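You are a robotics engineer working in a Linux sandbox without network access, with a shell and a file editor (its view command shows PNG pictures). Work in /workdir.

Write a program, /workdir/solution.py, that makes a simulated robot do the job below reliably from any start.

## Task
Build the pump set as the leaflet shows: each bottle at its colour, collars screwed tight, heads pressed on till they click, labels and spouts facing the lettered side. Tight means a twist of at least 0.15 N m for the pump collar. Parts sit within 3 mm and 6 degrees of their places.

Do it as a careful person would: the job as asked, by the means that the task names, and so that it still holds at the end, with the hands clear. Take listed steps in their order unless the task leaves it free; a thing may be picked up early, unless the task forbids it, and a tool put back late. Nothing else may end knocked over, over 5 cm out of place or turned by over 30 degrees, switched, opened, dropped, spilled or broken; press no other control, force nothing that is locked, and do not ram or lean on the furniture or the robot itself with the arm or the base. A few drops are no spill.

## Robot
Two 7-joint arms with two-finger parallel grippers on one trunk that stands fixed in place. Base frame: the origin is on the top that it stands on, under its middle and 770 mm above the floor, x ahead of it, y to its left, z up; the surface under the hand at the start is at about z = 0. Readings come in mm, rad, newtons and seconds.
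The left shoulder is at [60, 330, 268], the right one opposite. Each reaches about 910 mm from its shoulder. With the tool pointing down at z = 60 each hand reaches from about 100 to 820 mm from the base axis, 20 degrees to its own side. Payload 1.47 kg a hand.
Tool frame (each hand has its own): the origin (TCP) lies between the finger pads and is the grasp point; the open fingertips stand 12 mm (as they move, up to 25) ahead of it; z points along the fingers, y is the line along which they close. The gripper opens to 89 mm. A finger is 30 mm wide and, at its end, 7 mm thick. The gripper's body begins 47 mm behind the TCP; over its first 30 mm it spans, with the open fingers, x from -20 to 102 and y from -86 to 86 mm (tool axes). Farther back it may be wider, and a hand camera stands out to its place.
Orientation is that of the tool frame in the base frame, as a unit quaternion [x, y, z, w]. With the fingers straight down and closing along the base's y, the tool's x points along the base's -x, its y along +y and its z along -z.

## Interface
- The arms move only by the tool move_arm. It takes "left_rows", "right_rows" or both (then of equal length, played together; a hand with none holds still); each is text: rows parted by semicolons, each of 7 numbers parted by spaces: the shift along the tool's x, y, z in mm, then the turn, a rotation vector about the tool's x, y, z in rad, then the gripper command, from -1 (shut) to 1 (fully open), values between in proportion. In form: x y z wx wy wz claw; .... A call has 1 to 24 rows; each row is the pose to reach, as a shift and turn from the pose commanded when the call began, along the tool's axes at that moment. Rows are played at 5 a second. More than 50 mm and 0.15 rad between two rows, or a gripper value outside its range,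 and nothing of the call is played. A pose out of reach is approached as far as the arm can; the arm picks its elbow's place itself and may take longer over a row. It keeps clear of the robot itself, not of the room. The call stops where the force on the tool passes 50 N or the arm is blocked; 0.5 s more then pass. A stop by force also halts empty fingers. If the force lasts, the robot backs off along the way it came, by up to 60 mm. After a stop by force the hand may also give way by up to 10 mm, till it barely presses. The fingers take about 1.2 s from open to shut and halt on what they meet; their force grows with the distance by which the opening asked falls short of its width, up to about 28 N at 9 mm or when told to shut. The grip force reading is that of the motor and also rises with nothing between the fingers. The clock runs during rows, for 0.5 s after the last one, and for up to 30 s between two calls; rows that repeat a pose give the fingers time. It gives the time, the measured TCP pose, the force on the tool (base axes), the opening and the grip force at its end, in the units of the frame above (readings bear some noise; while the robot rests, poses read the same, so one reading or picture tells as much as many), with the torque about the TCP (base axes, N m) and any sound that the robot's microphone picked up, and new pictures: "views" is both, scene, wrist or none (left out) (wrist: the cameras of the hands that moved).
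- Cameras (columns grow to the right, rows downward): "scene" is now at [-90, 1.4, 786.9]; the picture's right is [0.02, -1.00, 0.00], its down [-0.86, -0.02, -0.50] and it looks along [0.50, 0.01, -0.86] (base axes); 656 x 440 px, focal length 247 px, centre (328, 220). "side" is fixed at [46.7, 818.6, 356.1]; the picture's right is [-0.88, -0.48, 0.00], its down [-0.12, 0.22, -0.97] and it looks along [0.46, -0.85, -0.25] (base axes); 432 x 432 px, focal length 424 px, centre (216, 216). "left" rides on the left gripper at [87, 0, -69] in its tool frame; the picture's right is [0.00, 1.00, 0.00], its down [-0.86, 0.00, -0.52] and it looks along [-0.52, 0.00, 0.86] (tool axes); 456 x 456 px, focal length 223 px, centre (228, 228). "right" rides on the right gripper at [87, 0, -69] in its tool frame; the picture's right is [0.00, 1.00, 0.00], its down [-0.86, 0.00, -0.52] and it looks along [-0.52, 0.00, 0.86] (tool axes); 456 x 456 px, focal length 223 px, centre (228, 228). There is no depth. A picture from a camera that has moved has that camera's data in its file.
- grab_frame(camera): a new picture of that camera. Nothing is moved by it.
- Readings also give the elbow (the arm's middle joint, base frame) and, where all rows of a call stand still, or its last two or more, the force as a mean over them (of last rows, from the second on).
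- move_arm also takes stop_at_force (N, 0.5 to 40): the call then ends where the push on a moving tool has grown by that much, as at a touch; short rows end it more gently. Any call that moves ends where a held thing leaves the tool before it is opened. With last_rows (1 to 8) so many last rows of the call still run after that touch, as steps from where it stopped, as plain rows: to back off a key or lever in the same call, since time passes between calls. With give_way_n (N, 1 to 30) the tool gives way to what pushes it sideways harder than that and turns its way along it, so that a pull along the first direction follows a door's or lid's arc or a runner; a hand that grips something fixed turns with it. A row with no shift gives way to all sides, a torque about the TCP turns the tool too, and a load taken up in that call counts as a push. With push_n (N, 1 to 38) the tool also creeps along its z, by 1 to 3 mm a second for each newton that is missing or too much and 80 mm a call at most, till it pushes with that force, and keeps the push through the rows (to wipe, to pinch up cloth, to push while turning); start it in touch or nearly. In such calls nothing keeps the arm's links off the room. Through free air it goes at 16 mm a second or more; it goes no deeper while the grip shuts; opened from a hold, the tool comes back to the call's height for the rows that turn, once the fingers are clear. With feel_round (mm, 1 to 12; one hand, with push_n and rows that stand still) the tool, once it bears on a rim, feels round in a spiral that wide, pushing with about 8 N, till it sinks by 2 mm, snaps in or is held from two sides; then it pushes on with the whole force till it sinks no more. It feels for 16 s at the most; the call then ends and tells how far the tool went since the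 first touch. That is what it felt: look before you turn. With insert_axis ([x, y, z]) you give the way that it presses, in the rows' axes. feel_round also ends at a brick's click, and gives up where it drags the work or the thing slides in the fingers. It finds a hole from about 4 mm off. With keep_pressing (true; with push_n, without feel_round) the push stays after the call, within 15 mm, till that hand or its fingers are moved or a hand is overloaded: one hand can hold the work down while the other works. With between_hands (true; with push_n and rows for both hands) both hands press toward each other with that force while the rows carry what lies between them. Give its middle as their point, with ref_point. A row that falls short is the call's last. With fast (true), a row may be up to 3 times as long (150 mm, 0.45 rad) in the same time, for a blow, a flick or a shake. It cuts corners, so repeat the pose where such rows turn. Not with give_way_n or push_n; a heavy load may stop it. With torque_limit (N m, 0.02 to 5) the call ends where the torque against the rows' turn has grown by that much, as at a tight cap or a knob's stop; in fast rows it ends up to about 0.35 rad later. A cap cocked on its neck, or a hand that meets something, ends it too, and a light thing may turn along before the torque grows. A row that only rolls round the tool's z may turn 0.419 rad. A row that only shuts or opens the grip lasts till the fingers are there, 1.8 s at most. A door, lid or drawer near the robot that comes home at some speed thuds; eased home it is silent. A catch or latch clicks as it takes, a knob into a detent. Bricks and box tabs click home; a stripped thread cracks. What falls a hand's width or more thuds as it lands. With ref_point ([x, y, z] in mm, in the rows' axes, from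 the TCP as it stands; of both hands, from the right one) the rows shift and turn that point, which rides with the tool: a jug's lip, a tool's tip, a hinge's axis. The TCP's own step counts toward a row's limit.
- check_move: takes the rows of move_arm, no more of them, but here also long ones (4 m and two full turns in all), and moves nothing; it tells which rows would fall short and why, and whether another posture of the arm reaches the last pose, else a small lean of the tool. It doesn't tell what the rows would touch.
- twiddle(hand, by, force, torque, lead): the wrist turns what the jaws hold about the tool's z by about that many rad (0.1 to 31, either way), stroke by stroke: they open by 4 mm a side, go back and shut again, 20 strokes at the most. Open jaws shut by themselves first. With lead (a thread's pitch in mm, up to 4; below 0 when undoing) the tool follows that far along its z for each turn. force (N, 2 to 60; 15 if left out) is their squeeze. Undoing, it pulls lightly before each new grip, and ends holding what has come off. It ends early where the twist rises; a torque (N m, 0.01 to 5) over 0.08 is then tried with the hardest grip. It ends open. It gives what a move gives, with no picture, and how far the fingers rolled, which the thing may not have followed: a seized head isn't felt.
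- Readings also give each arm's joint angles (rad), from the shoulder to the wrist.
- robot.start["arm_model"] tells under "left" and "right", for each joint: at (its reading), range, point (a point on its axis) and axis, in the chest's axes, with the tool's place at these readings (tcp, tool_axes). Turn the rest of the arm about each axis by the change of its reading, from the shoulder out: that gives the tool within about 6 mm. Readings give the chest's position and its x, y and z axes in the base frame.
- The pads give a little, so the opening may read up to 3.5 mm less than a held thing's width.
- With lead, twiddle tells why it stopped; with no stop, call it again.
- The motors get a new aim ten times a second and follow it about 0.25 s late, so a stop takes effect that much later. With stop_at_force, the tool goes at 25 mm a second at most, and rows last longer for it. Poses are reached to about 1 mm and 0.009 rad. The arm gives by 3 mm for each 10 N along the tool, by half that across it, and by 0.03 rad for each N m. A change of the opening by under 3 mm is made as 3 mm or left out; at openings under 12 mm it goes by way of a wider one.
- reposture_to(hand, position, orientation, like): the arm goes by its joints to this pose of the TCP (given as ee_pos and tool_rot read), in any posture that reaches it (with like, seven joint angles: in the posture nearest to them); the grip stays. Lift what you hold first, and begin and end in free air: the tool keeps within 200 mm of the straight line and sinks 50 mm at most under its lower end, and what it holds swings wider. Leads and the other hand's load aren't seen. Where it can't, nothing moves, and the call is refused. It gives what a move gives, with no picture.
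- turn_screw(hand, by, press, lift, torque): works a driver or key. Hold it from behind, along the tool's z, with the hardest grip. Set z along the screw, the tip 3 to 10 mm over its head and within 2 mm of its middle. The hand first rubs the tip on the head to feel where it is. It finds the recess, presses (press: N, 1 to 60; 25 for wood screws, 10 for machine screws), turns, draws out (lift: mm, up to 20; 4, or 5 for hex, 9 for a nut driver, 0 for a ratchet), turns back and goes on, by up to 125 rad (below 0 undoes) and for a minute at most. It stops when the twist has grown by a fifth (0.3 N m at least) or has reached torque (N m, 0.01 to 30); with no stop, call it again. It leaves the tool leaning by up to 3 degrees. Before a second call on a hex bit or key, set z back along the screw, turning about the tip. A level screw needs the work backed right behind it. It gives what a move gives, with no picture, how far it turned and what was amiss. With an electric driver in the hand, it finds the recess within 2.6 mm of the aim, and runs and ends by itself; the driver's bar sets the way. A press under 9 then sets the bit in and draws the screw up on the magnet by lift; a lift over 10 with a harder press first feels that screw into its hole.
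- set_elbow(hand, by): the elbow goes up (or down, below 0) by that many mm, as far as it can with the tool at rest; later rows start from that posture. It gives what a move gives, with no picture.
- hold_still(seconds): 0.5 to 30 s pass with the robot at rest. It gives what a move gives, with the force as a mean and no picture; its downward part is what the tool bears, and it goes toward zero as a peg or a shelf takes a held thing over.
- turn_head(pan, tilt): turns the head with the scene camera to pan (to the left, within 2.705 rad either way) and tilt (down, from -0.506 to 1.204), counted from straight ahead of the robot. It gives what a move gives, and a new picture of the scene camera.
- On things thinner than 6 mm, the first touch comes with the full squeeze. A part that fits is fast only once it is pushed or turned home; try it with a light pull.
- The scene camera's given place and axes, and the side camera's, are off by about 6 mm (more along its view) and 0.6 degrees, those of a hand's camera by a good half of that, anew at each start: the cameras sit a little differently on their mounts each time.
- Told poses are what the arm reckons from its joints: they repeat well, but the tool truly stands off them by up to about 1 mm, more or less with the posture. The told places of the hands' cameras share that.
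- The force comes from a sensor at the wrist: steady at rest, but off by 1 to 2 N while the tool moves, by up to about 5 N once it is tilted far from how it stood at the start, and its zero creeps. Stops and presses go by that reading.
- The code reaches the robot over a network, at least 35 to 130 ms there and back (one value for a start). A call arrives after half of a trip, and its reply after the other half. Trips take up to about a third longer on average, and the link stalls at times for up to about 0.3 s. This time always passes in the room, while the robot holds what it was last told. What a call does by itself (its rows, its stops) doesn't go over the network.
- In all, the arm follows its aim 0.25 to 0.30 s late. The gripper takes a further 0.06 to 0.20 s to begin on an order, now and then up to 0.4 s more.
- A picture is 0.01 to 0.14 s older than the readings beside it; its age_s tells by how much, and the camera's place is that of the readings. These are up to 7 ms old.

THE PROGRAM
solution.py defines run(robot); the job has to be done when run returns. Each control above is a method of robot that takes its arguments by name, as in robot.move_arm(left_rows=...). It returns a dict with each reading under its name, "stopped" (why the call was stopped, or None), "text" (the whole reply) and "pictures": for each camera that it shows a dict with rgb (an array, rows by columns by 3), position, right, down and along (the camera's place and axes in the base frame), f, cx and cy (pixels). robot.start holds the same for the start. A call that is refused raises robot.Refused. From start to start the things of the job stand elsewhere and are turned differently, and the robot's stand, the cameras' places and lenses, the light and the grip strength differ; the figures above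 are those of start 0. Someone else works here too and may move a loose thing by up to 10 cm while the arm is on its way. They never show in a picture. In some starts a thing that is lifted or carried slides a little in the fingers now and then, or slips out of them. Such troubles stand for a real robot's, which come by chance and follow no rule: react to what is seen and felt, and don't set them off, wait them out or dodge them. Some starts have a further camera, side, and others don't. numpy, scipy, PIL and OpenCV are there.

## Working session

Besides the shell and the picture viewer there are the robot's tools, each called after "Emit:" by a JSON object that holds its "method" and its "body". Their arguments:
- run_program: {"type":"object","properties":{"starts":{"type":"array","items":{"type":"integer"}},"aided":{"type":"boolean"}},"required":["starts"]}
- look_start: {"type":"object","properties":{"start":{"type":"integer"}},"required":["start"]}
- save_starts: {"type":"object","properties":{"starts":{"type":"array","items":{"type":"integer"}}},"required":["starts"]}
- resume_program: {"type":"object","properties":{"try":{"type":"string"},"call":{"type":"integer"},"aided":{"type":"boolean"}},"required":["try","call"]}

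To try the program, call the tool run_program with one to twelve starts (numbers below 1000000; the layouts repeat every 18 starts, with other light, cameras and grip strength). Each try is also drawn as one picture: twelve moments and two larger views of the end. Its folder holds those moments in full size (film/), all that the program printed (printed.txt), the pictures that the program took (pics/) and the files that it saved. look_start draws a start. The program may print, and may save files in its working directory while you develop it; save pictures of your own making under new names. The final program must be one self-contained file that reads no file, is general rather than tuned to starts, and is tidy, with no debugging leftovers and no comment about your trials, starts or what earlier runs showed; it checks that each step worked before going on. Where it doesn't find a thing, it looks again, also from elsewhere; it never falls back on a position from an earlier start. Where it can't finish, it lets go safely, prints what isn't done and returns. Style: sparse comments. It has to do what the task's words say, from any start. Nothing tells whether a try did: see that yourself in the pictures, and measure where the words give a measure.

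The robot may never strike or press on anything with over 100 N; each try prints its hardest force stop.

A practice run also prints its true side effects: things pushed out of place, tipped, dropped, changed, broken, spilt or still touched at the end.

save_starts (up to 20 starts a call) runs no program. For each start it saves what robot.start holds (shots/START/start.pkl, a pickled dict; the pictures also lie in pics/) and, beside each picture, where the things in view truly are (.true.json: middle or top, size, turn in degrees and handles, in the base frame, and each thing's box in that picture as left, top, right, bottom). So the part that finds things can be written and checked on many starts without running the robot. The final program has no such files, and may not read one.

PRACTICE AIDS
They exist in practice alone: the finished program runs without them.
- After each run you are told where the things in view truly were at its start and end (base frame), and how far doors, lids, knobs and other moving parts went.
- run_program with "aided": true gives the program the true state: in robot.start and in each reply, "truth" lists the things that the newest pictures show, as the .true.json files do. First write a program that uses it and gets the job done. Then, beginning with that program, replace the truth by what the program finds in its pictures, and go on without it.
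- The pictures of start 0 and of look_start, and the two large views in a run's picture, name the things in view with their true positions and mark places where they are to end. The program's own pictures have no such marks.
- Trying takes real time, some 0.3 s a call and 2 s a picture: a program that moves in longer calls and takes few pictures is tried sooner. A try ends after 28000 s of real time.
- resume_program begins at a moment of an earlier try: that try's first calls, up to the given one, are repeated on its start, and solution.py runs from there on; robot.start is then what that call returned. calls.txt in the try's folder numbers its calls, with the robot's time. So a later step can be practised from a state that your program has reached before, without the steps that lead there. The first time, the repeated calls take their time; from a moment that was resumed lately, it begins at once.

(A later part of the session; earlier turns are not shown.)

```bash
cd /workdir; cat dev/xlib.py dev/e4.py dev/lib.py dev/show.py dev/rect.py dev/list.py
```

```text
import pickle
SHOTS=[]
class Spy:
    """wraps the robot: logs calls and keeps pictures"""
    def __init__(s,r,verbose=False): s.r=r; s.start=r.start; s.Refused=r.Refused; s.verbose=verbose; s.truth=None; s.tag=''
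    def __getattr__(s,n):
        def f(**kw):
            try: o=getattr(s.r,n)(**kw)
            except s.r.Refused as e:
                print('  REFUSED',n,e); raise
            if o.get('stopped') : print('  [%.1f] %s stopped: %s'%(o['t'],n,o['stopped'][:150]))
            extra=[l for l in o['text'].split('\n') if not l.startswith(('t:','left_','right_','chest','head pan','left joints','right joints','stopped'))]
            if extra: print('  [%.1f] %s: %s'%(o['t'],n,' | '.join(extra)[:400]))
            if o.get('pictures'):
                s.truth=o.get('truth')
                for c,p in o['pictures'].items():
                    SHOTS.append(dict(p,cam=c,tag=s.tag,truth=o.get('truth'),state={k:v for k,v in o.items() if k not in('pictures','truth','text')}))
            return o
        return f
def dump(): pickle.dump(SHOTS,open('shots.pkl','wb'))
def down(p,yaw,t=0): return frame(p,-EZ,[np.cos(yaw),np.sin(yaw),0])@spin(t,EY)
def truthT(t):
    off={'pump caddy':(0,0,20),'pump collar':(0,0,10),'pump head':(0,-13.5,11.2),'dip tube pump':(0,0,-31),'pump parts rack':(0,0,56),'leaflet':(0,0,133)}.get(t['name'],(0,0,56))
    return pose(t['centre'],(0,0,np.radians(t['yaw'])))@pose(-np.array(off,float))
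def things(tr): return tr['things'] if isinstance(tr,dict) else tr
def fmt(T): return '%s yaw %.1f tilt %.1f'%(T[:3,3].round(1),np.degrees(heading(T)),np.degrees(tilt(T)))
def run(robot):
    robot=Spy(robot)
    try: main(robot)
    finally: dump()
def main(robot):
    st=dict(robot.start); L,R=Arm(robot,'left',st),Arm(robot,'right',st); L.other,R.other=R,L
    tr=things(st['truth']); get=lambda n:[truthT(t) for t in tr if t['name']==n]
    caddy=get('pump caddy')[0]; rack=get('pump parts rack')[0]
    solids=[(MAST,np.eye(4)),(CADDY,caddy),(RACK,rack),(LEAFLET,pose((700,153,0),(0,0,np.radians(-97)))),([Piece(box((100,600),(-900,-480),(0,400)))],np.eye(4))]
    bottles={c:get(c+' pump bottle')[0] for c in COLOURS}
    def goto(arm,paths,w,roll=(0,0)):
        c,q=arm.postures(paths,solids,w,roll); k=c.argmin(); assert np.isfinite(c[k]),'no posture'
        for s in arm.route(q[k],solids+[(BOTTLE,T) for T in bottles.values()],None): arm.swing(s)
        print(' goto',arm.name,k,c[k].round(2),'dq',np.abs(arm.q-q[k]).max().round(3),'err',(arm.T[:3,3]-paths[k][0][:3,3]).round(1),st['t'])
        return paths[k]
    def home(arm): goto(arm,[[down((300,340*arm.side,330),a)]*2 for a in angles(12)],OPEN)
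    def show(arm,tag): print(' ',tag,fmt(arm.T@spin(np.pi,EY)),'F',arm.force,'M',st[arm.name+'_moment'],'w',arm.width,'t',st['t'])
    def tshow(name):
        for t in things(robot.truth):
            if name in t['name']: print('   truth',t['name'],t['centre'],t['yaw'],t['tilt'])
    seen={}; home(L)
    for arm in (R,L):
        vs=[]
        for a,z in ((0,110),(2.1,130),(4.2,110)):
            robot.tag='cal'
            goto(arm,[[down(caddy[:3,3]+(0,0,z)-20*np.array([np.cos(b),np.sin(b),0]),b)]*2 for b in (a-.3,a,a+.3)],OPEN); vs.append(arm.look())
        fing=Body(finger_pads(OPEN),np.eye(4),[0]*6,held='fingers',screens=[(finger_backs(OPEN),np.eye(4))])
        refine([fing],vs,(10,8,6,4,2),arm.mount)
        cb=Body(CADDY,caddy,(20,20,.7,.001,.001,.1)); refine([cb,fing],vs,(6,4,2,1.5,1.5),arm.mount)
        m=inv(CAMERA)@arm.mount.T; print(arm.name,'mount',m[:3,3].round(2),np.degrees(rotvec(m)).round(2),'caddy',fmt(cb.T),cb.support,fing.support)
        seen[arm.name]=cb.T
        if arm is R: home(R)
    # bottle
    robot.tag='bottle'
    B=bottles['teal']; 
    G=[frame((0,0,86),-EZ,s*EX) for s in(1,-1)]
    L.opening=OPEN
    path=goto(L,[[shift(z=70)@B@g,B@g] for g in G],70); g=inv(B)@path[1]
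    v=L.look(); b=Body(BOTTLE,B,(5,5,1,.01,.01,.1)); refine([b],[v]); print('bottle',fmt(b.T),b.support); B=b.T
    L.move(B@g,opening=66); show(L,'at'); L.grip(0); show(L,'grip'); L.move(shift(z=130)@B@g); show(L,'up')
    v=L.look(); b=Body(BOTTLE,inv(g),(3,.3,3,.005,.05,.005),held=True); refine([b],[v]); print('in hand',(b.T@g)[:3,3].round(2),np.degrees(rotvec(b.T@g)).round(2),b.support)
    del bottles['teal']
    P=seen['left']@shift(-PITCH)
    goto(L,[[P@shift(z=130)@g,P@shift(z=5)@g]],48)
    L.move(P@shift(z=48)@g); show(L,'over'); L.move(P@shift(z=46)@g); show(L,'over'); L.look(); tshow('teal')
    L.move(P@shift(z=-2)@g,step=5,stop_at_force=5); show(L,'in'); print('bottom',(L.T@inv(g))[:3,3])
    L.grip(64); L.move(shift(z=70)@L.T); v=L.look(); tshow('teal'); tshow('caddy')
    b=Body(BOTTLE,P@shift(z=5),(5,5,3,.01,.01,.1)); refine([b],[v]); print('bottle',fmt(b.T),b.support)
    bottles['teal']=b.T
    home(L)
    # pump
    robot.tag='pump'
    U=get('dip tube pump')[0]
    path=goto(R,[[down(U[:3,3]+(0,0,70),a),down(U[:3,3]+(0,0,29),a)] for a in (0,np.pi)],30)
    R.grip(34); v=R.look(); b=Body(PUMP[2:],U,(5,5,.5,.005,.005,0)); refine([b],[v]); print('pump',fmt(b.T),b.support)
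    T=path[1].copy(); T[:2,3]=b.T[:2,3]; R.move(T); show(R,'at'); R.grip(0); show(R,'grip'); g=inv(b.T)@R.T; R.move(shift(z=135)@R.T); R.look(); show(R,'up')
    P=seen['right']@shift(-PITCH); N=P[:3,3]
    path=goto(R,[[down(N+(0,0,265),a),down(N+(0,0,146),a)] for a in angles(12)],14)
    v=R.look(); b=Body(BOTTLE,P@shift(z=5),(3,3,3,.01,.01,.1)); refine([b],[v]); print('bottle',fmt(b.T),b.support)
    R.move(shift(z=-60)@path[0],step=10,stop_at_force=4); show(R,'half'); R.look()
    R.move(shift(z=-10)@path[1],step=5,stop_at_force=4); show(R,'in'); R.grip(40); R.move(shift(z=30)@R.T); R.look(); tshow('dip'); tshow('teal')
    R.move(shift(z=40)@R.T)
    # collar
    robot.tag='collar'
    C=get('pump collar')[0]
    path=goto(R,[[down(C[:3,3]+(0,0,170),a),down(C[:3,3]+(0,0,31),a)] for a in (np.pi,)],50)
    R.move(shift(z=40)@path[1],opening=46); v=R.look(); b=Body(COLLAR,C,(5,5,.5,.005,.005,0)); refine([b],[v]); print('collar',fmt(b.T),b.support)
    T=path[1].copy(); T[:2,3]=b.T[:2,3]; R.move(T); show(R,'at'); R.grip(0); show(R,'grip'); R.move(shift(z=180)@R.T); R.look(); show(R,'up')
    path=goto(R,[[down(N+(0,0,200),a),down(N+(0,0,130),a)] for a in angles(12)],34,(-1,1))
    R.look()
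    R.move(shift(z=-10)@path[1],step=4,stop_at_force=4); show(R,'on'); R.look(); tshow('collar')
    for i in range(3):
        o=R.call('twiddle',hand='right',by=15,torque=.2,lead=3); print(o['text']); print([k for k in o if k not in robot.start]); show(R,'tw')
        if i==0: R.look(); tshow('collar'); tshow('caddy'); tshow('teal')
        if 'twist' in o['text']: break
    R.opening=50; R.move(shift(z=40)@R.T); R.look(); tshow('collar');tshow('caddy'); tshow('teal'); tshow('dip'); R.move(shift(z=40)@R.T)
    # head
    robot.tag='head'
    H=get('pump head')[0]
    G=[frame((0,0,34.5),-EZ,s*EY) for s in(1,-1)]
    path=goto(R,[[shift(z=150)@H@g,H@g] for g in G],40); g=inv(H)@path[1]
    R.move(shift(z=40)@path[1],opening=38); v=R.look(); b=Body(HEAD,H,(5,5,.5,.005,.005,.1)); refine([b],[v]); print('head',fmt(b.T),b.support)
    R.move(b.T@g); show(R,'at'); R.grip(0); show(R,'grip'); R.move(shift(z=190)@R.T); R.look(); show(R,'up')
    path=goto(R,[[P@shift(z=175)@g,P@shift(z=140)@g]],25)
    R.look(); R.move(P@shift(z=162)@g); R.look()
    R.move(P@shift(z=135)@g,step=3,stop_at_force=3); show(R,'touch'); print('socket',(R.T@inv(g))[:3,3]); R.look()
    o=R.call('move_arm',right_rows=R.text([np.eye(4)]*10),push_n=25,feel_round=3); print(o['text']); show(R,'press'); print('socket',(R.T@inv(g))[:3,3]); R.look(); tshow('head')
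    R.grip(40); R.move(shift(z=40)@R.T); R.look(); tshow('head'); tshow('caddy')
import glob,pickle,sys,json,time
for _f in sorted(glob.glob('/workdir/src/*.py')): exec(compile(open(_f).read(),_f,'exec'))
sys.path.insert(0,'/workdir/dev')
from show import sheet
def camT(p):
    return frame(p['position'],p['along'],p['right'])
def draw(view,bodies,scale=3,crop=None,span=1.5):
    im=cv2.resize(view.rgb.astype('u1'),None,fx=scale,fy=scale,interpolation=cv2.INTER_CUBIC)
    allp=[]
    for body in bodies:
        P,n,t=outline(body,view)
        if not len(P): continue
        at=view.pixels(apply(body.seen_from(view),P)); o,s=find_edges(view,at,n,t,span); allp.append(at)
        for a,oo,ss in zip(at,o,s):
            cv2.circle(im,tuple(np.round(((a+.5)*scale-.5)*16).astype(int)),14,(0,255,0) if ss>10 and abs(oo)<.9 else (255,0,255),-1,cv2.LINE_AA,4)
    if crop is not None:
        c=np.vstack(allp).mean(0) if allp else view.centre
        M=np.float32([[1,0,crop*scale/2-c[0]*scale],[0,1,crop*scale/2-c[1]*scale]]).round()
        im=cv2.warpAffine(im,M,(int(crop*scale),)*2)
    return im
import pickle,sys,numpy as np,cv2
from PIL import Image
def sheet(ims,cols,out,scale=1.5,labels=None):
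    ims=[cv2.resize(i,None,fx=scale,fy=scale,interpolation=cv2.INTER_CUBIC) for i in ims]
    H=max(i.shape[0] for i in ims); W=max(i.shape[1] for i in ims)
    rows=(len(ims)+cols-1)//cols
    S=np.zeros((rows*H,cols*W,3),np.uint8)
    for k,i in enumerate(ims):
        i=np.ascontiguousarray(i)
        if labels: cv2.putText(i,str(labels[k]),(3,16),0,0.55,(255,255,0),2)
        S[k//cols*H:k//cols*H+i.shape[0],k%cols*W:k%cols*W+i.shape[1]]=i
    Image.fromarray(S).save(out)
if __name__=='__main__':
    sh=pickle.load(open(sys.argv[1]+'/shots.pkl','rb'))
    idx=[int(a) for a in sys.argv[2].split(',')] if len(sys.argv)>2 and sys.argv[2]!='all' else range(len(sh))
    sc=float(sys.argv[3]) if len(sys.argv)>3 else 1.5
    cols=int(sys.argv[4]) if len(sys.argv)>4 else 2
    sheet([sh[i]['rgb'] for i in idx],cols,'dev/a.png',sc,[f"{i} {sh[i].get('tag','')}" for i in idx])
import numpy as np,cv2,pickle
from PIL import Image
def proj(p,X):
    d=X-p['position']; z=d@p['along']
    return p['cx']+p['f']*(d@p['right'])/z-.5, p['cy']+p['f']*(d@p['down'])/z-.5
def rect(p,o,u,v,ur,vr,s,grid=10):
    a=np.arange(ur[0],ur[1],1/s); b=np.arange(vr[0],vr[1],1/s)
    X=np.array(o,float)+a[None,:,None]*np.array(u,float)+b[:,None,None]*np.array(v,float)
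    x,y=proj(p,X)
    im=cv2.remap(p['rgb'],x.astype('f4'),y.astype('f4'),cv2.INTER_CUBIC)
    if grid:
        ov=im.copy()
        for g in range(int(np.ceil(ur[0]/grid))*grid,int(ur[1]),grid):
            c=int(round((g-ur[0])*s)); cv2.line(ov,(c,0),(c,im.shape[0]),(0,255,0),1); cv2.putText(im,str(g),(c+1,10),0,.35,(0,0,255),1)
        for g in range(int(np.ceil(vr[0]/grid))*grid,int(vr[1]),grid):
            c=int(round((g-vr[0])*s)); cv2.line(ov,(0,c),(im.shape[1],c),(0,255,0),1); cv2.putText(im,str(g),(1,c-1),0,.35,(0,0,255),1)
        im=cv2.addWeighted(im,.75,ov,.25,0)
    return im
import json,glob,pickle,sys
for s in range(18):
    st=pickle.load(open(f'shots/{s}/start.pkl','rb'))
    seen={}
    for f in glob.glob(f'shots/{s}/pics/*.true.json'):
        for t in json.load(open(f))['things']:
            seen[(t['name'],tuple(t['centre']))]=t
    print('== start',s,list(st['pictures']),'L',st['left_ee_pos'],'R',st['right_ee_pos'],st['chest position'],st['head pan, tilt'], st['pictures']['scene']['position'], st['pictures']['scene']['f'],st['pictures']['left']['f'])
    for k in sorted(seen):
        t=seen[k]
        print('   ',t['name'],t['centre'],t.get('size'),'yaw',t.get('yaw'),'tilt',t.get('tilt'),t.get('foot_top_z'))
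```

```bash
cd /workdir; python3 - <<'E'
s=open('dev/xlib.py').read()
s=s.replace("s.truth=None; s.tag=''","s.truth=None; s.tag=''; s.state={k:v for k,v in r.start.items() if k not in('pictures','truth','text')}")
s=s.replace("            if o.get('stopped') : print('  [%.1f] %s stopped: %s'%(o['t'],n,o['stopped'][:150]))","            s.state.update({k:v for k,v in o.items() if k not in('pictures','truth','text')})\n            if o.get('stopped') : print('  [%.1f] %s stopped: %s'%(s.state['t'],n,o['stopped'][:150]))")
s=s.replace("if extra: print('  [%.1f] %s: %s'%(o['t'],n,","if extra and n!='grab_frame': print('  [%.1f] %s: %s'%(s.state['t'],n,")
s=s.replace("state={k:v for k,v in o.items() if k not in('pictures','truth','text')}))","state=dict(s.state)))")
open('dev/xlib.py','w').write(s)
E
cat src/*.py dev/xlib.py dev/e4.py > solution.py; cat runs/008_start1/printed.txt | tail -20; cat runs/008_start1/calls.txt | head
```

```text
Traceback (most recent call last):
  File "solution.py", line 704, in run
    try: main(robot)
         ~~~~^^^^^^^
  File "solution.py", line 727, in main
    goto(arm,[[down(caddy[:3,3]+(0,0,z)-20*np.array([np.cos(b),np.sin(b),0]),b)]*2 for b in (a-.3,a,a+.3)],OPEN); vs.append(arm.look())
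                                                                                                                            ~~~~~~~~^^
  File "solution.py", line 532, in look
    return self.view(self.call("grab_frame", camera=self.name)["pictures"][self.name])
                     ~~~~~~~~~^^^^^^^^^^^^^^^^^^^^^^^^^^^^^^^^
  File "solution.py", line 522, in call
    reply = getattr(self.robot, control)(**arguments)
  File "solution.py", line 688, in f
    if extra: print('  [%.1f] %s: %s'%(o['t'],n,' | '.join(extra)[:400]))
                                       ~^^^^^
KeyError: 't'
1 2.1 s reposture_to
2 3.2 s reposture_to
3 5.8 s reposture_to
4 8.3 s reposture_to
5 8.3 s grab_frame
```

Emit:
{"method": "run_program", "body": {"starts": [1], "aided": true}}

```text
start 1: the program ran to its end; ended at 287 s after 84 calls; force stops 0; side effects: none; picture: runs/009_start1/film.png
truly, at the start (base frame, mm): pump caddy middle [378.0, 75.0, 20.0], turned 88.0 degrees; teal pump bottle middle [406.0, 288.0, 64.0], turned -70.0 degrees; dip tube pump middle [465.0, -132.0, 81.0], turned -91.0 degrees; purple pump bottle middle [482.0, 300.0, 64.0], turned 176.0 degrees; dip tube pump middle [463.0, -194.0, 81.0], turned -91.0 degrees; orange pump bottle middle [329.0, 300.0, 64.0], turned -148.0 degrees; dip tube pump middle [462.0, -256.0, 81.0], turned -91.0 degrees; pump collar middle [380.0, -131.0, 18.0], turned -91.0 degrees; pump head middle [334.0, -108.0, 19.0], turned -171.0 degrees; pump collar middle [378.0, -193.0, 18.0], turned -91.0 degrees; pump head middle [202.0, -188.0, 11.0], turned -18.0 degrees; pump collar middle [377.0, -255.0, 18.0], turned -91.0 degrees; pump head middle [317.0, -245.0, 19.0], turned 5.0 degrees; pump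 parts rack middle [373.0, -192.0, 56.0], turned -91.0 degrees; bottle board middle [375.0, 272.0, 4.0], turned -90.0 degrees; hair roller middle [350.0, -554.0, 133.0], turned 180.0 degrees
truly, at the end (base frame, mm): pump caddy middle [443.0, 64.0, 20.0], turned 91.0 degrees; teal pump bottle middle [374.0, 3.0, 56.0], turned 76.0 degrees; dip tube pump middle [374.0, 3.0, 81.0], turned -44.0 degrees; purple pump bottle middle [482.0, 300.0, 64.0], turned 176.0 degrees; dip tube pump middle [463.0, -194.0, 81.0], turned -91.0 degrees; orange pump bottle middle [329.0, 300.0, 64.0], turned -148.0 degrees; dip tube pump middle [462.0, -256.0, 81.0], turned -91.0 degrees; pump collar middle [374.0, 3.0, 112.0], turned -50.0 degrees; pump head middle [440.0, -9.0, 23.0], turned -36.0 degrees; pump collar middle [378.0, -193.0, 18.0], turned -91.0 degrees; pump head middle [202.0, -188.0, 11.0], turned -18.0 degrees; pump collar middle [377.0, -255.0, 18.0], turned -91.0 degrees; pump head middle [317.0, -245.0, 19.0], turned 5.0 degrees; pump parts rack middle [373.0, -192.0, 56.0], turned -91.0 degrees; bottle board middle [375.0, 272.0, 4.0], turned -90.0 degrees; leaflet middle [700.0, 153.0, 133.0], turned -97.0 degrees
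dip tube pump [374.0, 3.0, 81.0] -46.0 0
   truth dip tube pump [463.0, -194.0, 81.0] -91.0 0
   truth dip tube pump [462.0, -256.0, 81.0] -91.0 0
 goto right 0 0.09 dq 0.005 err [ 0.4 -0.4 -0.3] 253.4
head [ 335.4 -121.4    7.7] yaw -170.9 tilt 0.0 0.7733333333333333
  at [ 335.3 -121.5   42.1] yaw 99.4 tilt 0.1 F [ 0.2  0.2 -0.1] M [-0.01, 0.01, 0.0] w 38.1 t 255.4
  grip [ 335.  -121.5   41.7] yaw 99.4 tilt 0.2 F [-0.4 -0.1  0.4] M [0.02, -0.06, -0.01] w 24.8 t 256.9
  up [ 334.5 -121.4  231.9] yaw 99.4 tilt 0.2 F [ 0.1 -0.3  0.2] M [0.05, 0.01, -0.01] w 24.8 t 258.4
 goto right 0 0.53 dq 0.044 err [ 0.1 -0.2 -0.5] 264.2
  [267.1] move_arm stopped: stopped in row 7 (right hand): the force on the tool changed by as much as was asked; the commanded pose now lies on the row's line, as far along as t
  touch [378.7   3.  180.8] yaw 0.8 tilt 0.1 F [-0.8 -0.1  1.5] M [0.0, -0.1, 0.0] w 24.3 t 267.1
socket [378.70048298   2.93100345 146.300069  ]
  [284.4] move_arm: the right tool went since the first touch: [0.7, -1.2, 0.0]
t: 284.4
left_ee_pos: [300.1, 339.9, 329.4]
left_tool_rot: [0.5, 0.866, 0.001, 0.001]
left_wrist_force: [0.3, -0.2, 0.0]
left_mean force: [0.24, -0.13, 0.05]
left_moment: [0.04, 0.03, 0.0]
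left_grip_width: 63.7
left_gripper_force: 0.1
left_joint angles: [-0.079, -0.826, 0.023, 2.416, 0.017, 1.55, 2.03]
left_elbow: [-119.0, 315.1, 504.9]
right_ee_pos: [379.9, 2.4, 180.7]
right_tool_rot: [-0.012, 1.0, 0.006, 0.002]
right_wrist_force: [-0.4, 1.1, 7.8]
right_mean force: [-0.41, -0.59, 8.37]
right_moment: [0.04, 0.1, -0.01]
right_grip_width: 24.3
right_gripper_force: 25.6
right_joint angles: [0.817, 0.017, -0.014, 2.166, 0.007, 0.944, -2.367]
right_elbow: [100.1, -289.1, 560.0]
right joints allow a turn about the tool's z of: [5.411, -0.698]
the right tool went since the first touch: [0.7, -1.2, 0.0]
chest position: [-0.0, -0.1, 268.0]
chest axes: [[1.0, 0.0, 0.0001], [0.0, 1.0, 0.0], [-0.0001, 0.0, 1.0]]
head pan, tilt: [0.105, 1.047]
  press [379.9   2.4 180.7] yaw 1.4 tilt 0.7 F [-0.4  1.1  7.8] M [0.04, 0.1, -0.01] w 24.3 t 284.4
socket [380.03300753   2.81557953 146.20275949]
   truth pump head [393.0, 0.0, 159.0] 79.0 2
   truth pump head [202.0, -188.0, 11.0] -18.0 180
   truth pump head [317.0, -245.0, 19.0] 5.0 0
  [285.8] move_arm: heard: thud
   truth pump head [440.0, -9.0, 23.0] -36.0 180
   truth pump head [202.0, -188.0, 11.0] -18.0 180
   truth pump head [317.0, -245.0, 19.0] 5.0 0
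   truth pump caddy [443.0, 64.0, 20.0] 91.0 0
```

```bash
cd /workdir; cut -c1-420 runs/009_start1/printed.txt | grep -v '^left_\|^chest\|^head pan\|^right_' | head -150
```

```text
 goto left 8 0.48 dq 0.007 err [-0.5  0.2  0. ] 2.1
 goto right 2 0.37 dq 0.009 err [-0.7 -0.3 -0.6] 8.2
 goto right 0 0.19 dq 0.068 err [ 0.5 -0.2 -0.5] 10.8
 goto right 2 0.93 dq 0.049 err [ 0.1 -0.1 -0.1] 15.7
right mount [-0.1   0.38  2.18] [-0.17 -0.29 -0.35] caddy [377.8  76.6  -2.1] yaw 90.5 tilt 0.0 0.18236472945891782 0.7757936507936508
 goto right 8 0.49 dq 0.032 err [-0.5 -0.1 -0.4] 18.1
 goto left 0 0.3 dq 0.026 err [-0.2 -0.2  0.1] 21.7
 goto left 0 0.25 dq 0.121 err [-0.3  0.5  0.2] 24.9
 goto left 2 0.44 dq 0.061 err [-0.4  0.7  0. ] 29.9
left mount [1.72 0.58 0.78] [ 0.14  0.1  -0.18] caddy [377.1  74.9   0.6] yaw 89.0 tilt 0.0 0.0934991974317817 0.7832310838445807
 goto left 0 0.05 dq 0.009 err [ 0.  -0.2  0.5] 33.3
bottle [406.3 287.9   6.6] yaw -70.3 tilt 0.2 0.6387096774193548
  at [405.9 288.6  92.2] yaw 109.8 tilt 0.3 F [ 0.1 -0.1  0. ] M [0.01, 0.02, 0.0] w 65.9 t 35.2
  grip [406.9 288.7  92.1] yaw 109.8 tilt 0.3 F [-0.1 -0.1  0.2] M [0.02, 0.0, 0.01] w 48.1 t 37.1
  up [405.3 288.  222.6] yaw 110.0 tilt 0.1 F [ 0.2 -0.2 -0.7] M [0.03, 0.03, 0.0] w 48.1 t 38.4
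in hand [-3.4   0.04  1.81] [-0.14  1.92  0.14] 0.6460674157303371
 goto left 0 0.42 dq 0.206 err [-0.   0.  -0.1] 43.2
  over [375.9   1.1 135. ] yaw -91.0 tilt 0.1 F [ 0.5 -0.5 -0.9] M [0.08, 0.06, -0.02] w 48.1 t 44.2
  over [3.758e+02 3.000e-01 1.321e+02] yaw -91.0 tilt 0.1 F [ 0.2 -0.1 -0.9] M [0.03, 0.03, 0.0] w 48.1 t 45.0
   truth teal pump bottle [376.0, 1.0, 104.0] 89.0 0
  in [375.4   1.4  84.9] yaw -91.0 tilt 0.0 F [-0.2 -0.1 -0.7] M [0.02, -0.03, 0.0] w 48.1 t 47.6
bottom [375.4   1.4  -1.1]
   truth teal pump bottle [375.0, 1.0, 56.0] 89.0 0
   truth pump caddy [443.0, 64.0, 20.0] 91.0 0
bottle [375.    2.2   1.7] yaw 88.3 tilt 0.1 0.3875
 goto left 4 0.45 dq 0.035 err [ 0.2  0.4 -0.1] 51.7
 goto right 0 0.19 dq 0.073 err [-0.2  0.7  0.2] 54.3
pump [ 463.4 -131.9  112. ] yaw -91.0 tilt 0.0 0.7068965517241379
  at [ 463.9 -132.3  140.9] yaw -179.9 tilt 0.4 F [-0.3 -0.5 -0.1] M [0.08, -0.06, -0.01] w 34.0 t 56.9
  grip [ 463.5 -132.3  140.5] yaw -179.9 tilt 0.4 F [-0.4 -0.7 -0.4] M [0.11, -0.07, -0.01] w 14.3 t 58.3
  up [ 462.7 -131.7  274.9] yaw -179.9 tilt 0.4 F [ 0.3 -0.8 -1. ] M [0.11, 0.05, -0.01] w 14.3 t 59.5
 goto right 1 0.05 dq 0.26 err [ 0.9 -1.2  0.3] 61.6
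bottle [376.5   1.2   0.9] yaw 90.4 tilt 0.5 0.5858585858585859
  half [378.4   4.1 202.6] yaw -150.1 tilt 0.3 F [-0.3 -0.4  0.1] M [0.07, -0.05, 0.0] w 14.3 t 65.4
  [67.5] move_arm stopped: stopped in row 7 (right hand): the force on the tool changed by as much as was asked; the commanded pose now lies on the row's line, as far along as t
  in [378.3   3.7 176.4] yaw -150.1 tilt 0.3 F [-0.2 -0.2  0.7] M [0.07, -0.03, -0.01] w 14.3 t 67.5
   truth dip tube pump [376.0, 2.0, 81.0] -46.0 0
   truth dip tube pump [463.0, -194.0, 81.0] -91.0 0
   truth dip tube pump [462.0, -256.0, 81.0] -91.0 0
   truth teal pump bottle [375.0, 1.0, 56.0] 89.0 0
 goto right 0 0.62 dq 0.039 err [-0.1  0.3 -0.2] 75.3
collar [ 379.5 -130.3    7.9] yaw -91.0 tilt 0.0 0.75
  at [ 379.9 -129.9   39. ] yaw 0.0 tilt 0.2 F [-0.3  0.1  0.4] M [-0.01, -0.06, 0.0] w 45.9 t 77.5
  grip [ 379.7 -129.7   39.2] yaw 0.0 tilt 0.2 F [-0.3  0.1  0.5] M [0.01, -0.06, -0.01] w 34.0 t 78.7
  up [ 379.9 -129.7  219. ] yaw -0.0 tilt 0.1 F [-0.1 -0.4 -0.6] M [0.06, -0.03, -0.01] w 34.0 t 80.3
 goto right 4 0.16 dq 0.103 err [-0.1 -0.2 -0.6] 82.6
  [86.2] move_arm stopped: stopped in row 15 (right hand): the force on the tool changed by as much as was asked; the commanded pose now lies on the row's line, as far along as 
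  on [378.9   3.3 147.8] yaw -60.0 tilt 0.1 F [ 0.2 -0.3 -0.2] M [0.04, 0.01, -0.01] w 33.5 t 86.2
   truth pump collar [379.0, 4.0, 127.0] -159.0 0
   truth pump collar [378.0, -193.0, 18.0] -91.0 0
   truth pump collar [377.0, -255.0, 18.0] -91.0 0
  [139.3] twiddle stopped: the grip shut on nothing
  [139.3] twiddle: fingers rolled: 10.297 | strokes: 4
t: 139.3
fingers rolled: 10.297
strokes: 4
stopped: the grip shut on nothing
['left_mean force', 'right_mean force', 'fingers rolled', 'strokes']
  tw [377.4   3.5 149.9] yaw -110.5 tilt 0.3 F [ 0.2 -0.2  1.1] M [0.04, -0.04, -0.01] w 14.3 t 139.3
   truth pump collar [378.0, -1.0, 113.0] -34.0 1
   truth pump collar [378.0, -193.0, 18.0] -91.0 0
   truth pump collar [377.0, -255.0, 18.0] -91.0 0
   truth pump caddy [443.0, 64.0, 20.0] 91.0 0
   truth teal pump bottle [378.0, -1.0, 56.0] 92.0 1
  [190.7] twiddle: fingers rolled: 14.992 | strokes: 6
t: 190.7
fingers rolled: 14.992
strokes: 6
['left_mean force', 'right_mean force', 'fingers rolled', 'strokes']
  tw [374.4   4.2 149.4] yaw 109.5 tilt 0.5 F [-0.4 -0.2 -0.3] M [0.04, -0.06, -0.01] w 21.9 t 190.7
  [249.4] twiddle: fingers rolled: 14.992 | strokes: 6
t: 249.4
fingers rolled: 14.992
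strokes: 6
['left_mean force', 'right_mean force', 'fingers rolled', 'strokes']
  tw [375.    3.2 149. ] yaw 150.0 tilt 0.9 F [-0.3 -0.1  0.7] M [0.01, -0.04, -0.01] w 21.9 t 249.4
   truth pump collar [374.0, 3.0, 112.0] -52.0 0
   truth pump collar [378.0, -193.0, 18.0] -91.0 0
   truth pump collar [377.0, -255.0, 18.0] -91.0 0
   truth pump caddy [443.0, 64.0, 20.0] 91.0 0
   truth teal pump bottle [374.0, 3.0, 56.0] 73.0 0
   truth dip tube pump [374.0, 3.0, 81.0] -46.0 0
   truth dip tube pump [463.0, -194.0, 81.0] -91.0 0
   truth dip tube pump [462.0, -256.0, 81.0] -91.0 0
 goto right 0 0.09 dq 0.005 err [ 0.4 -0.4 -0.3] 253.4
head [ 335.4 -121.4    7.7] yaw -170.9 tilt 0.0 0.7733333333333333
  at [ 335.3 -121.5   42.1] yaw 99.4 tilt 0.1 F [ 0.2  0.2 -0.1] M [-0.01, 0.01, 0.0] w 38.1 t 255.4
  grip [ 335.  -121.5   41.7] yaw 99.4 tilt 0.2 F [-0.4 -0.1  0.4] M [0.02, -0.06, -0.01] w 24.8 t 256.9
  up [ 334.5 -121.4  231.9] yaw 99.4 tilt 0.2 F [ 0.1 -0.3  0.2] M [0.05, 0.01, -0.01] w 24.8 t 258.4
 goto right 0 0.53 dq 0.044 err [ 0.1 -0.2 -0.5] 264.2
  [267.1] move_arm stopped: stopped in row 7 (right hand): the force on the tool changed by as much as was asked; the commanded pose now lies on the row's line, as far along as t
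  touch [378.7   3.  180.8] yaw 0.8 tilt 0.1 F [-0.8 -0.1  1.5] M [0.0, -0.1, 0.0] w 24.3 t 267.1
socket [378.70048298   2.93100345 146.300069  ]
  [284.4] move_arm: the right tool went since the first touch: [0.7, -1.2, 0.0]
t: 284.4
right joints allow a turn about the tool's z of: [5.411, -0.698]
the right tool went since the first touch: [0.7, -1.2, 0.0]
  press [379.9   2.4 180.7] yaw 1.4 tilt 0.7 F [-0.4  1.1  7.8] M [0.04, 0.1, -0.01] w 24.3 t 284.4
socket [380.03300753   2.81557953 146.20275949]
   truth pump head [393.0, 0.0, 159.0] 79.0 2
   truth pump head [202.0, -188.0, 11.0] -18.0 180
   truth pump head [317.0, -245.0, 19.0] 5.0 0
  [285.8] move_arm: heard: thud
   truth pump head [440.0, -9.0, 23.0] -36.0 180
   truth pump head [202.0, -188.0, 11.0] -18.0 180
   truth pump head [317.0, -245.0, 19.0] 5.0 0
   truth pump caddy [443.0, 64.0, 20.0] 91.0 0
```

View /workdir/runs/009_start1/film.png

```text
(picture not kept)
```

```bash
cd /workdir; python3 dev/show.py runs/009_start1 all 0.7 5; python3 - <<'E'
import pickle
sh=pickle.load(open('/workdir/runs/009_start1/shots.pkl','rb'))
print(len(sh)); print(sh[0]['truth'][0]); print([k for k in sh[0]])
E
cat runs/009_start1/calls.txt | tr '\n' ';'
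```

```text
28
{'name': 'pump caddy', 'centre': [437.0, 64.0, 20.0], 'size': [230.0, 80.0, 40.0], 'yaw': 91.0, 'tilt': 0, 'foot_top_z': [0.0, 40.0]}
['position', 'right', 'down', 'along', 'f', 'cx', 'cy', 'age_s', 'rgb', 'cam', 'tag', 'truth', 'state']
1 2.1 s reposture_to;2 3.2 s reposture_to;3 5.8 s reposture_to;4 8.2 s reposture_to;5 8.3 s grab_frame;6 10.8 s reposture_to;7 10.9 s grab_frame;8 15.7 s reposture_to;9 15.8 s grab_frame;10 18.1 s reposture_to;11 21.7 s reposture_to;12 21.8 s grab_frame;13 24.9 s reposture_to;14 25.0 s grab_frame;15 29.9 s reposture_to;16 29.9 s grab_frame;17 31.2 s reposture_to;18 33.3 s reposture_to;19 33.4 s grab_frame;20 35.2 s move_arm;21 37.1 s move_arm;22 38.4 s move_arm;23 38.5 s grab_frame;24 43.2 s reposture_to;25 44.2 s move_arm;26 45.0 s move_arm;27 45.0 s grab_frame;28 47.6 s move_arm;29 48.8 s move_arm;30 49.8 s move_arm;31 49.9 s grab_frame;32 51.7 s reposture_to;33 54.3 s reposture_to;34 55.9 s move_arm;35 55.9 s grab_frame;36 56.9 s move_arm;37 58.3 s move_arm;38 59.5 s move_arm;39 59.5 s grab_frame;40 61.6 s reposture_to;41 61.6 s grab_frame;42 65.4 s move_arm;43 65.5 s grab_frame;44 67.5 s move_arm;45 68.7 s move_arm;46 70.3 s move_arm;47 70.4 s grab_frame;48 71.3 s move_arm;49 75.3 s reposture_to;50 76.5 s move_arm;51 76.6 s grab_frame;52 77.5 s move_arm;53 78.7 s move_arm;54 80.3 s move_arm;55 80.3 s grab_frame;56 82.6 s reposture_to;57 82.7 s grab_frame;58 86.2 s move_arm;59 86.3 s grab_frame;60 139.3 s twiddle;61 139.4 s grab_frame;62 190.7 s twiddle;63 249.4 s twiddle;64 250.9 s move_arm;65 251.0 s grab_frame;66 251.8 s move_arm;67 253.4 s reposture_to;68 254.6 s move_arm;69 254.6 s grab_frame;70 255.4 s move_arm;71 256.9 s move_arm;72 258.4 s move_arm;73 258.5 s grab_frame;74 264.2 s reposture_to;75 264.3 s grab_frame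;76 265.1 s move_arm;77 265.1 s grab_frame;78 267.1 s move_arm;79 267.2 s grab_frame;80 284.4 s move_arm;81 284.4 s grab_frame;82 285.8 s move_arm;83 286.6 s move_arm;84 286.7 s grab_frame;
```

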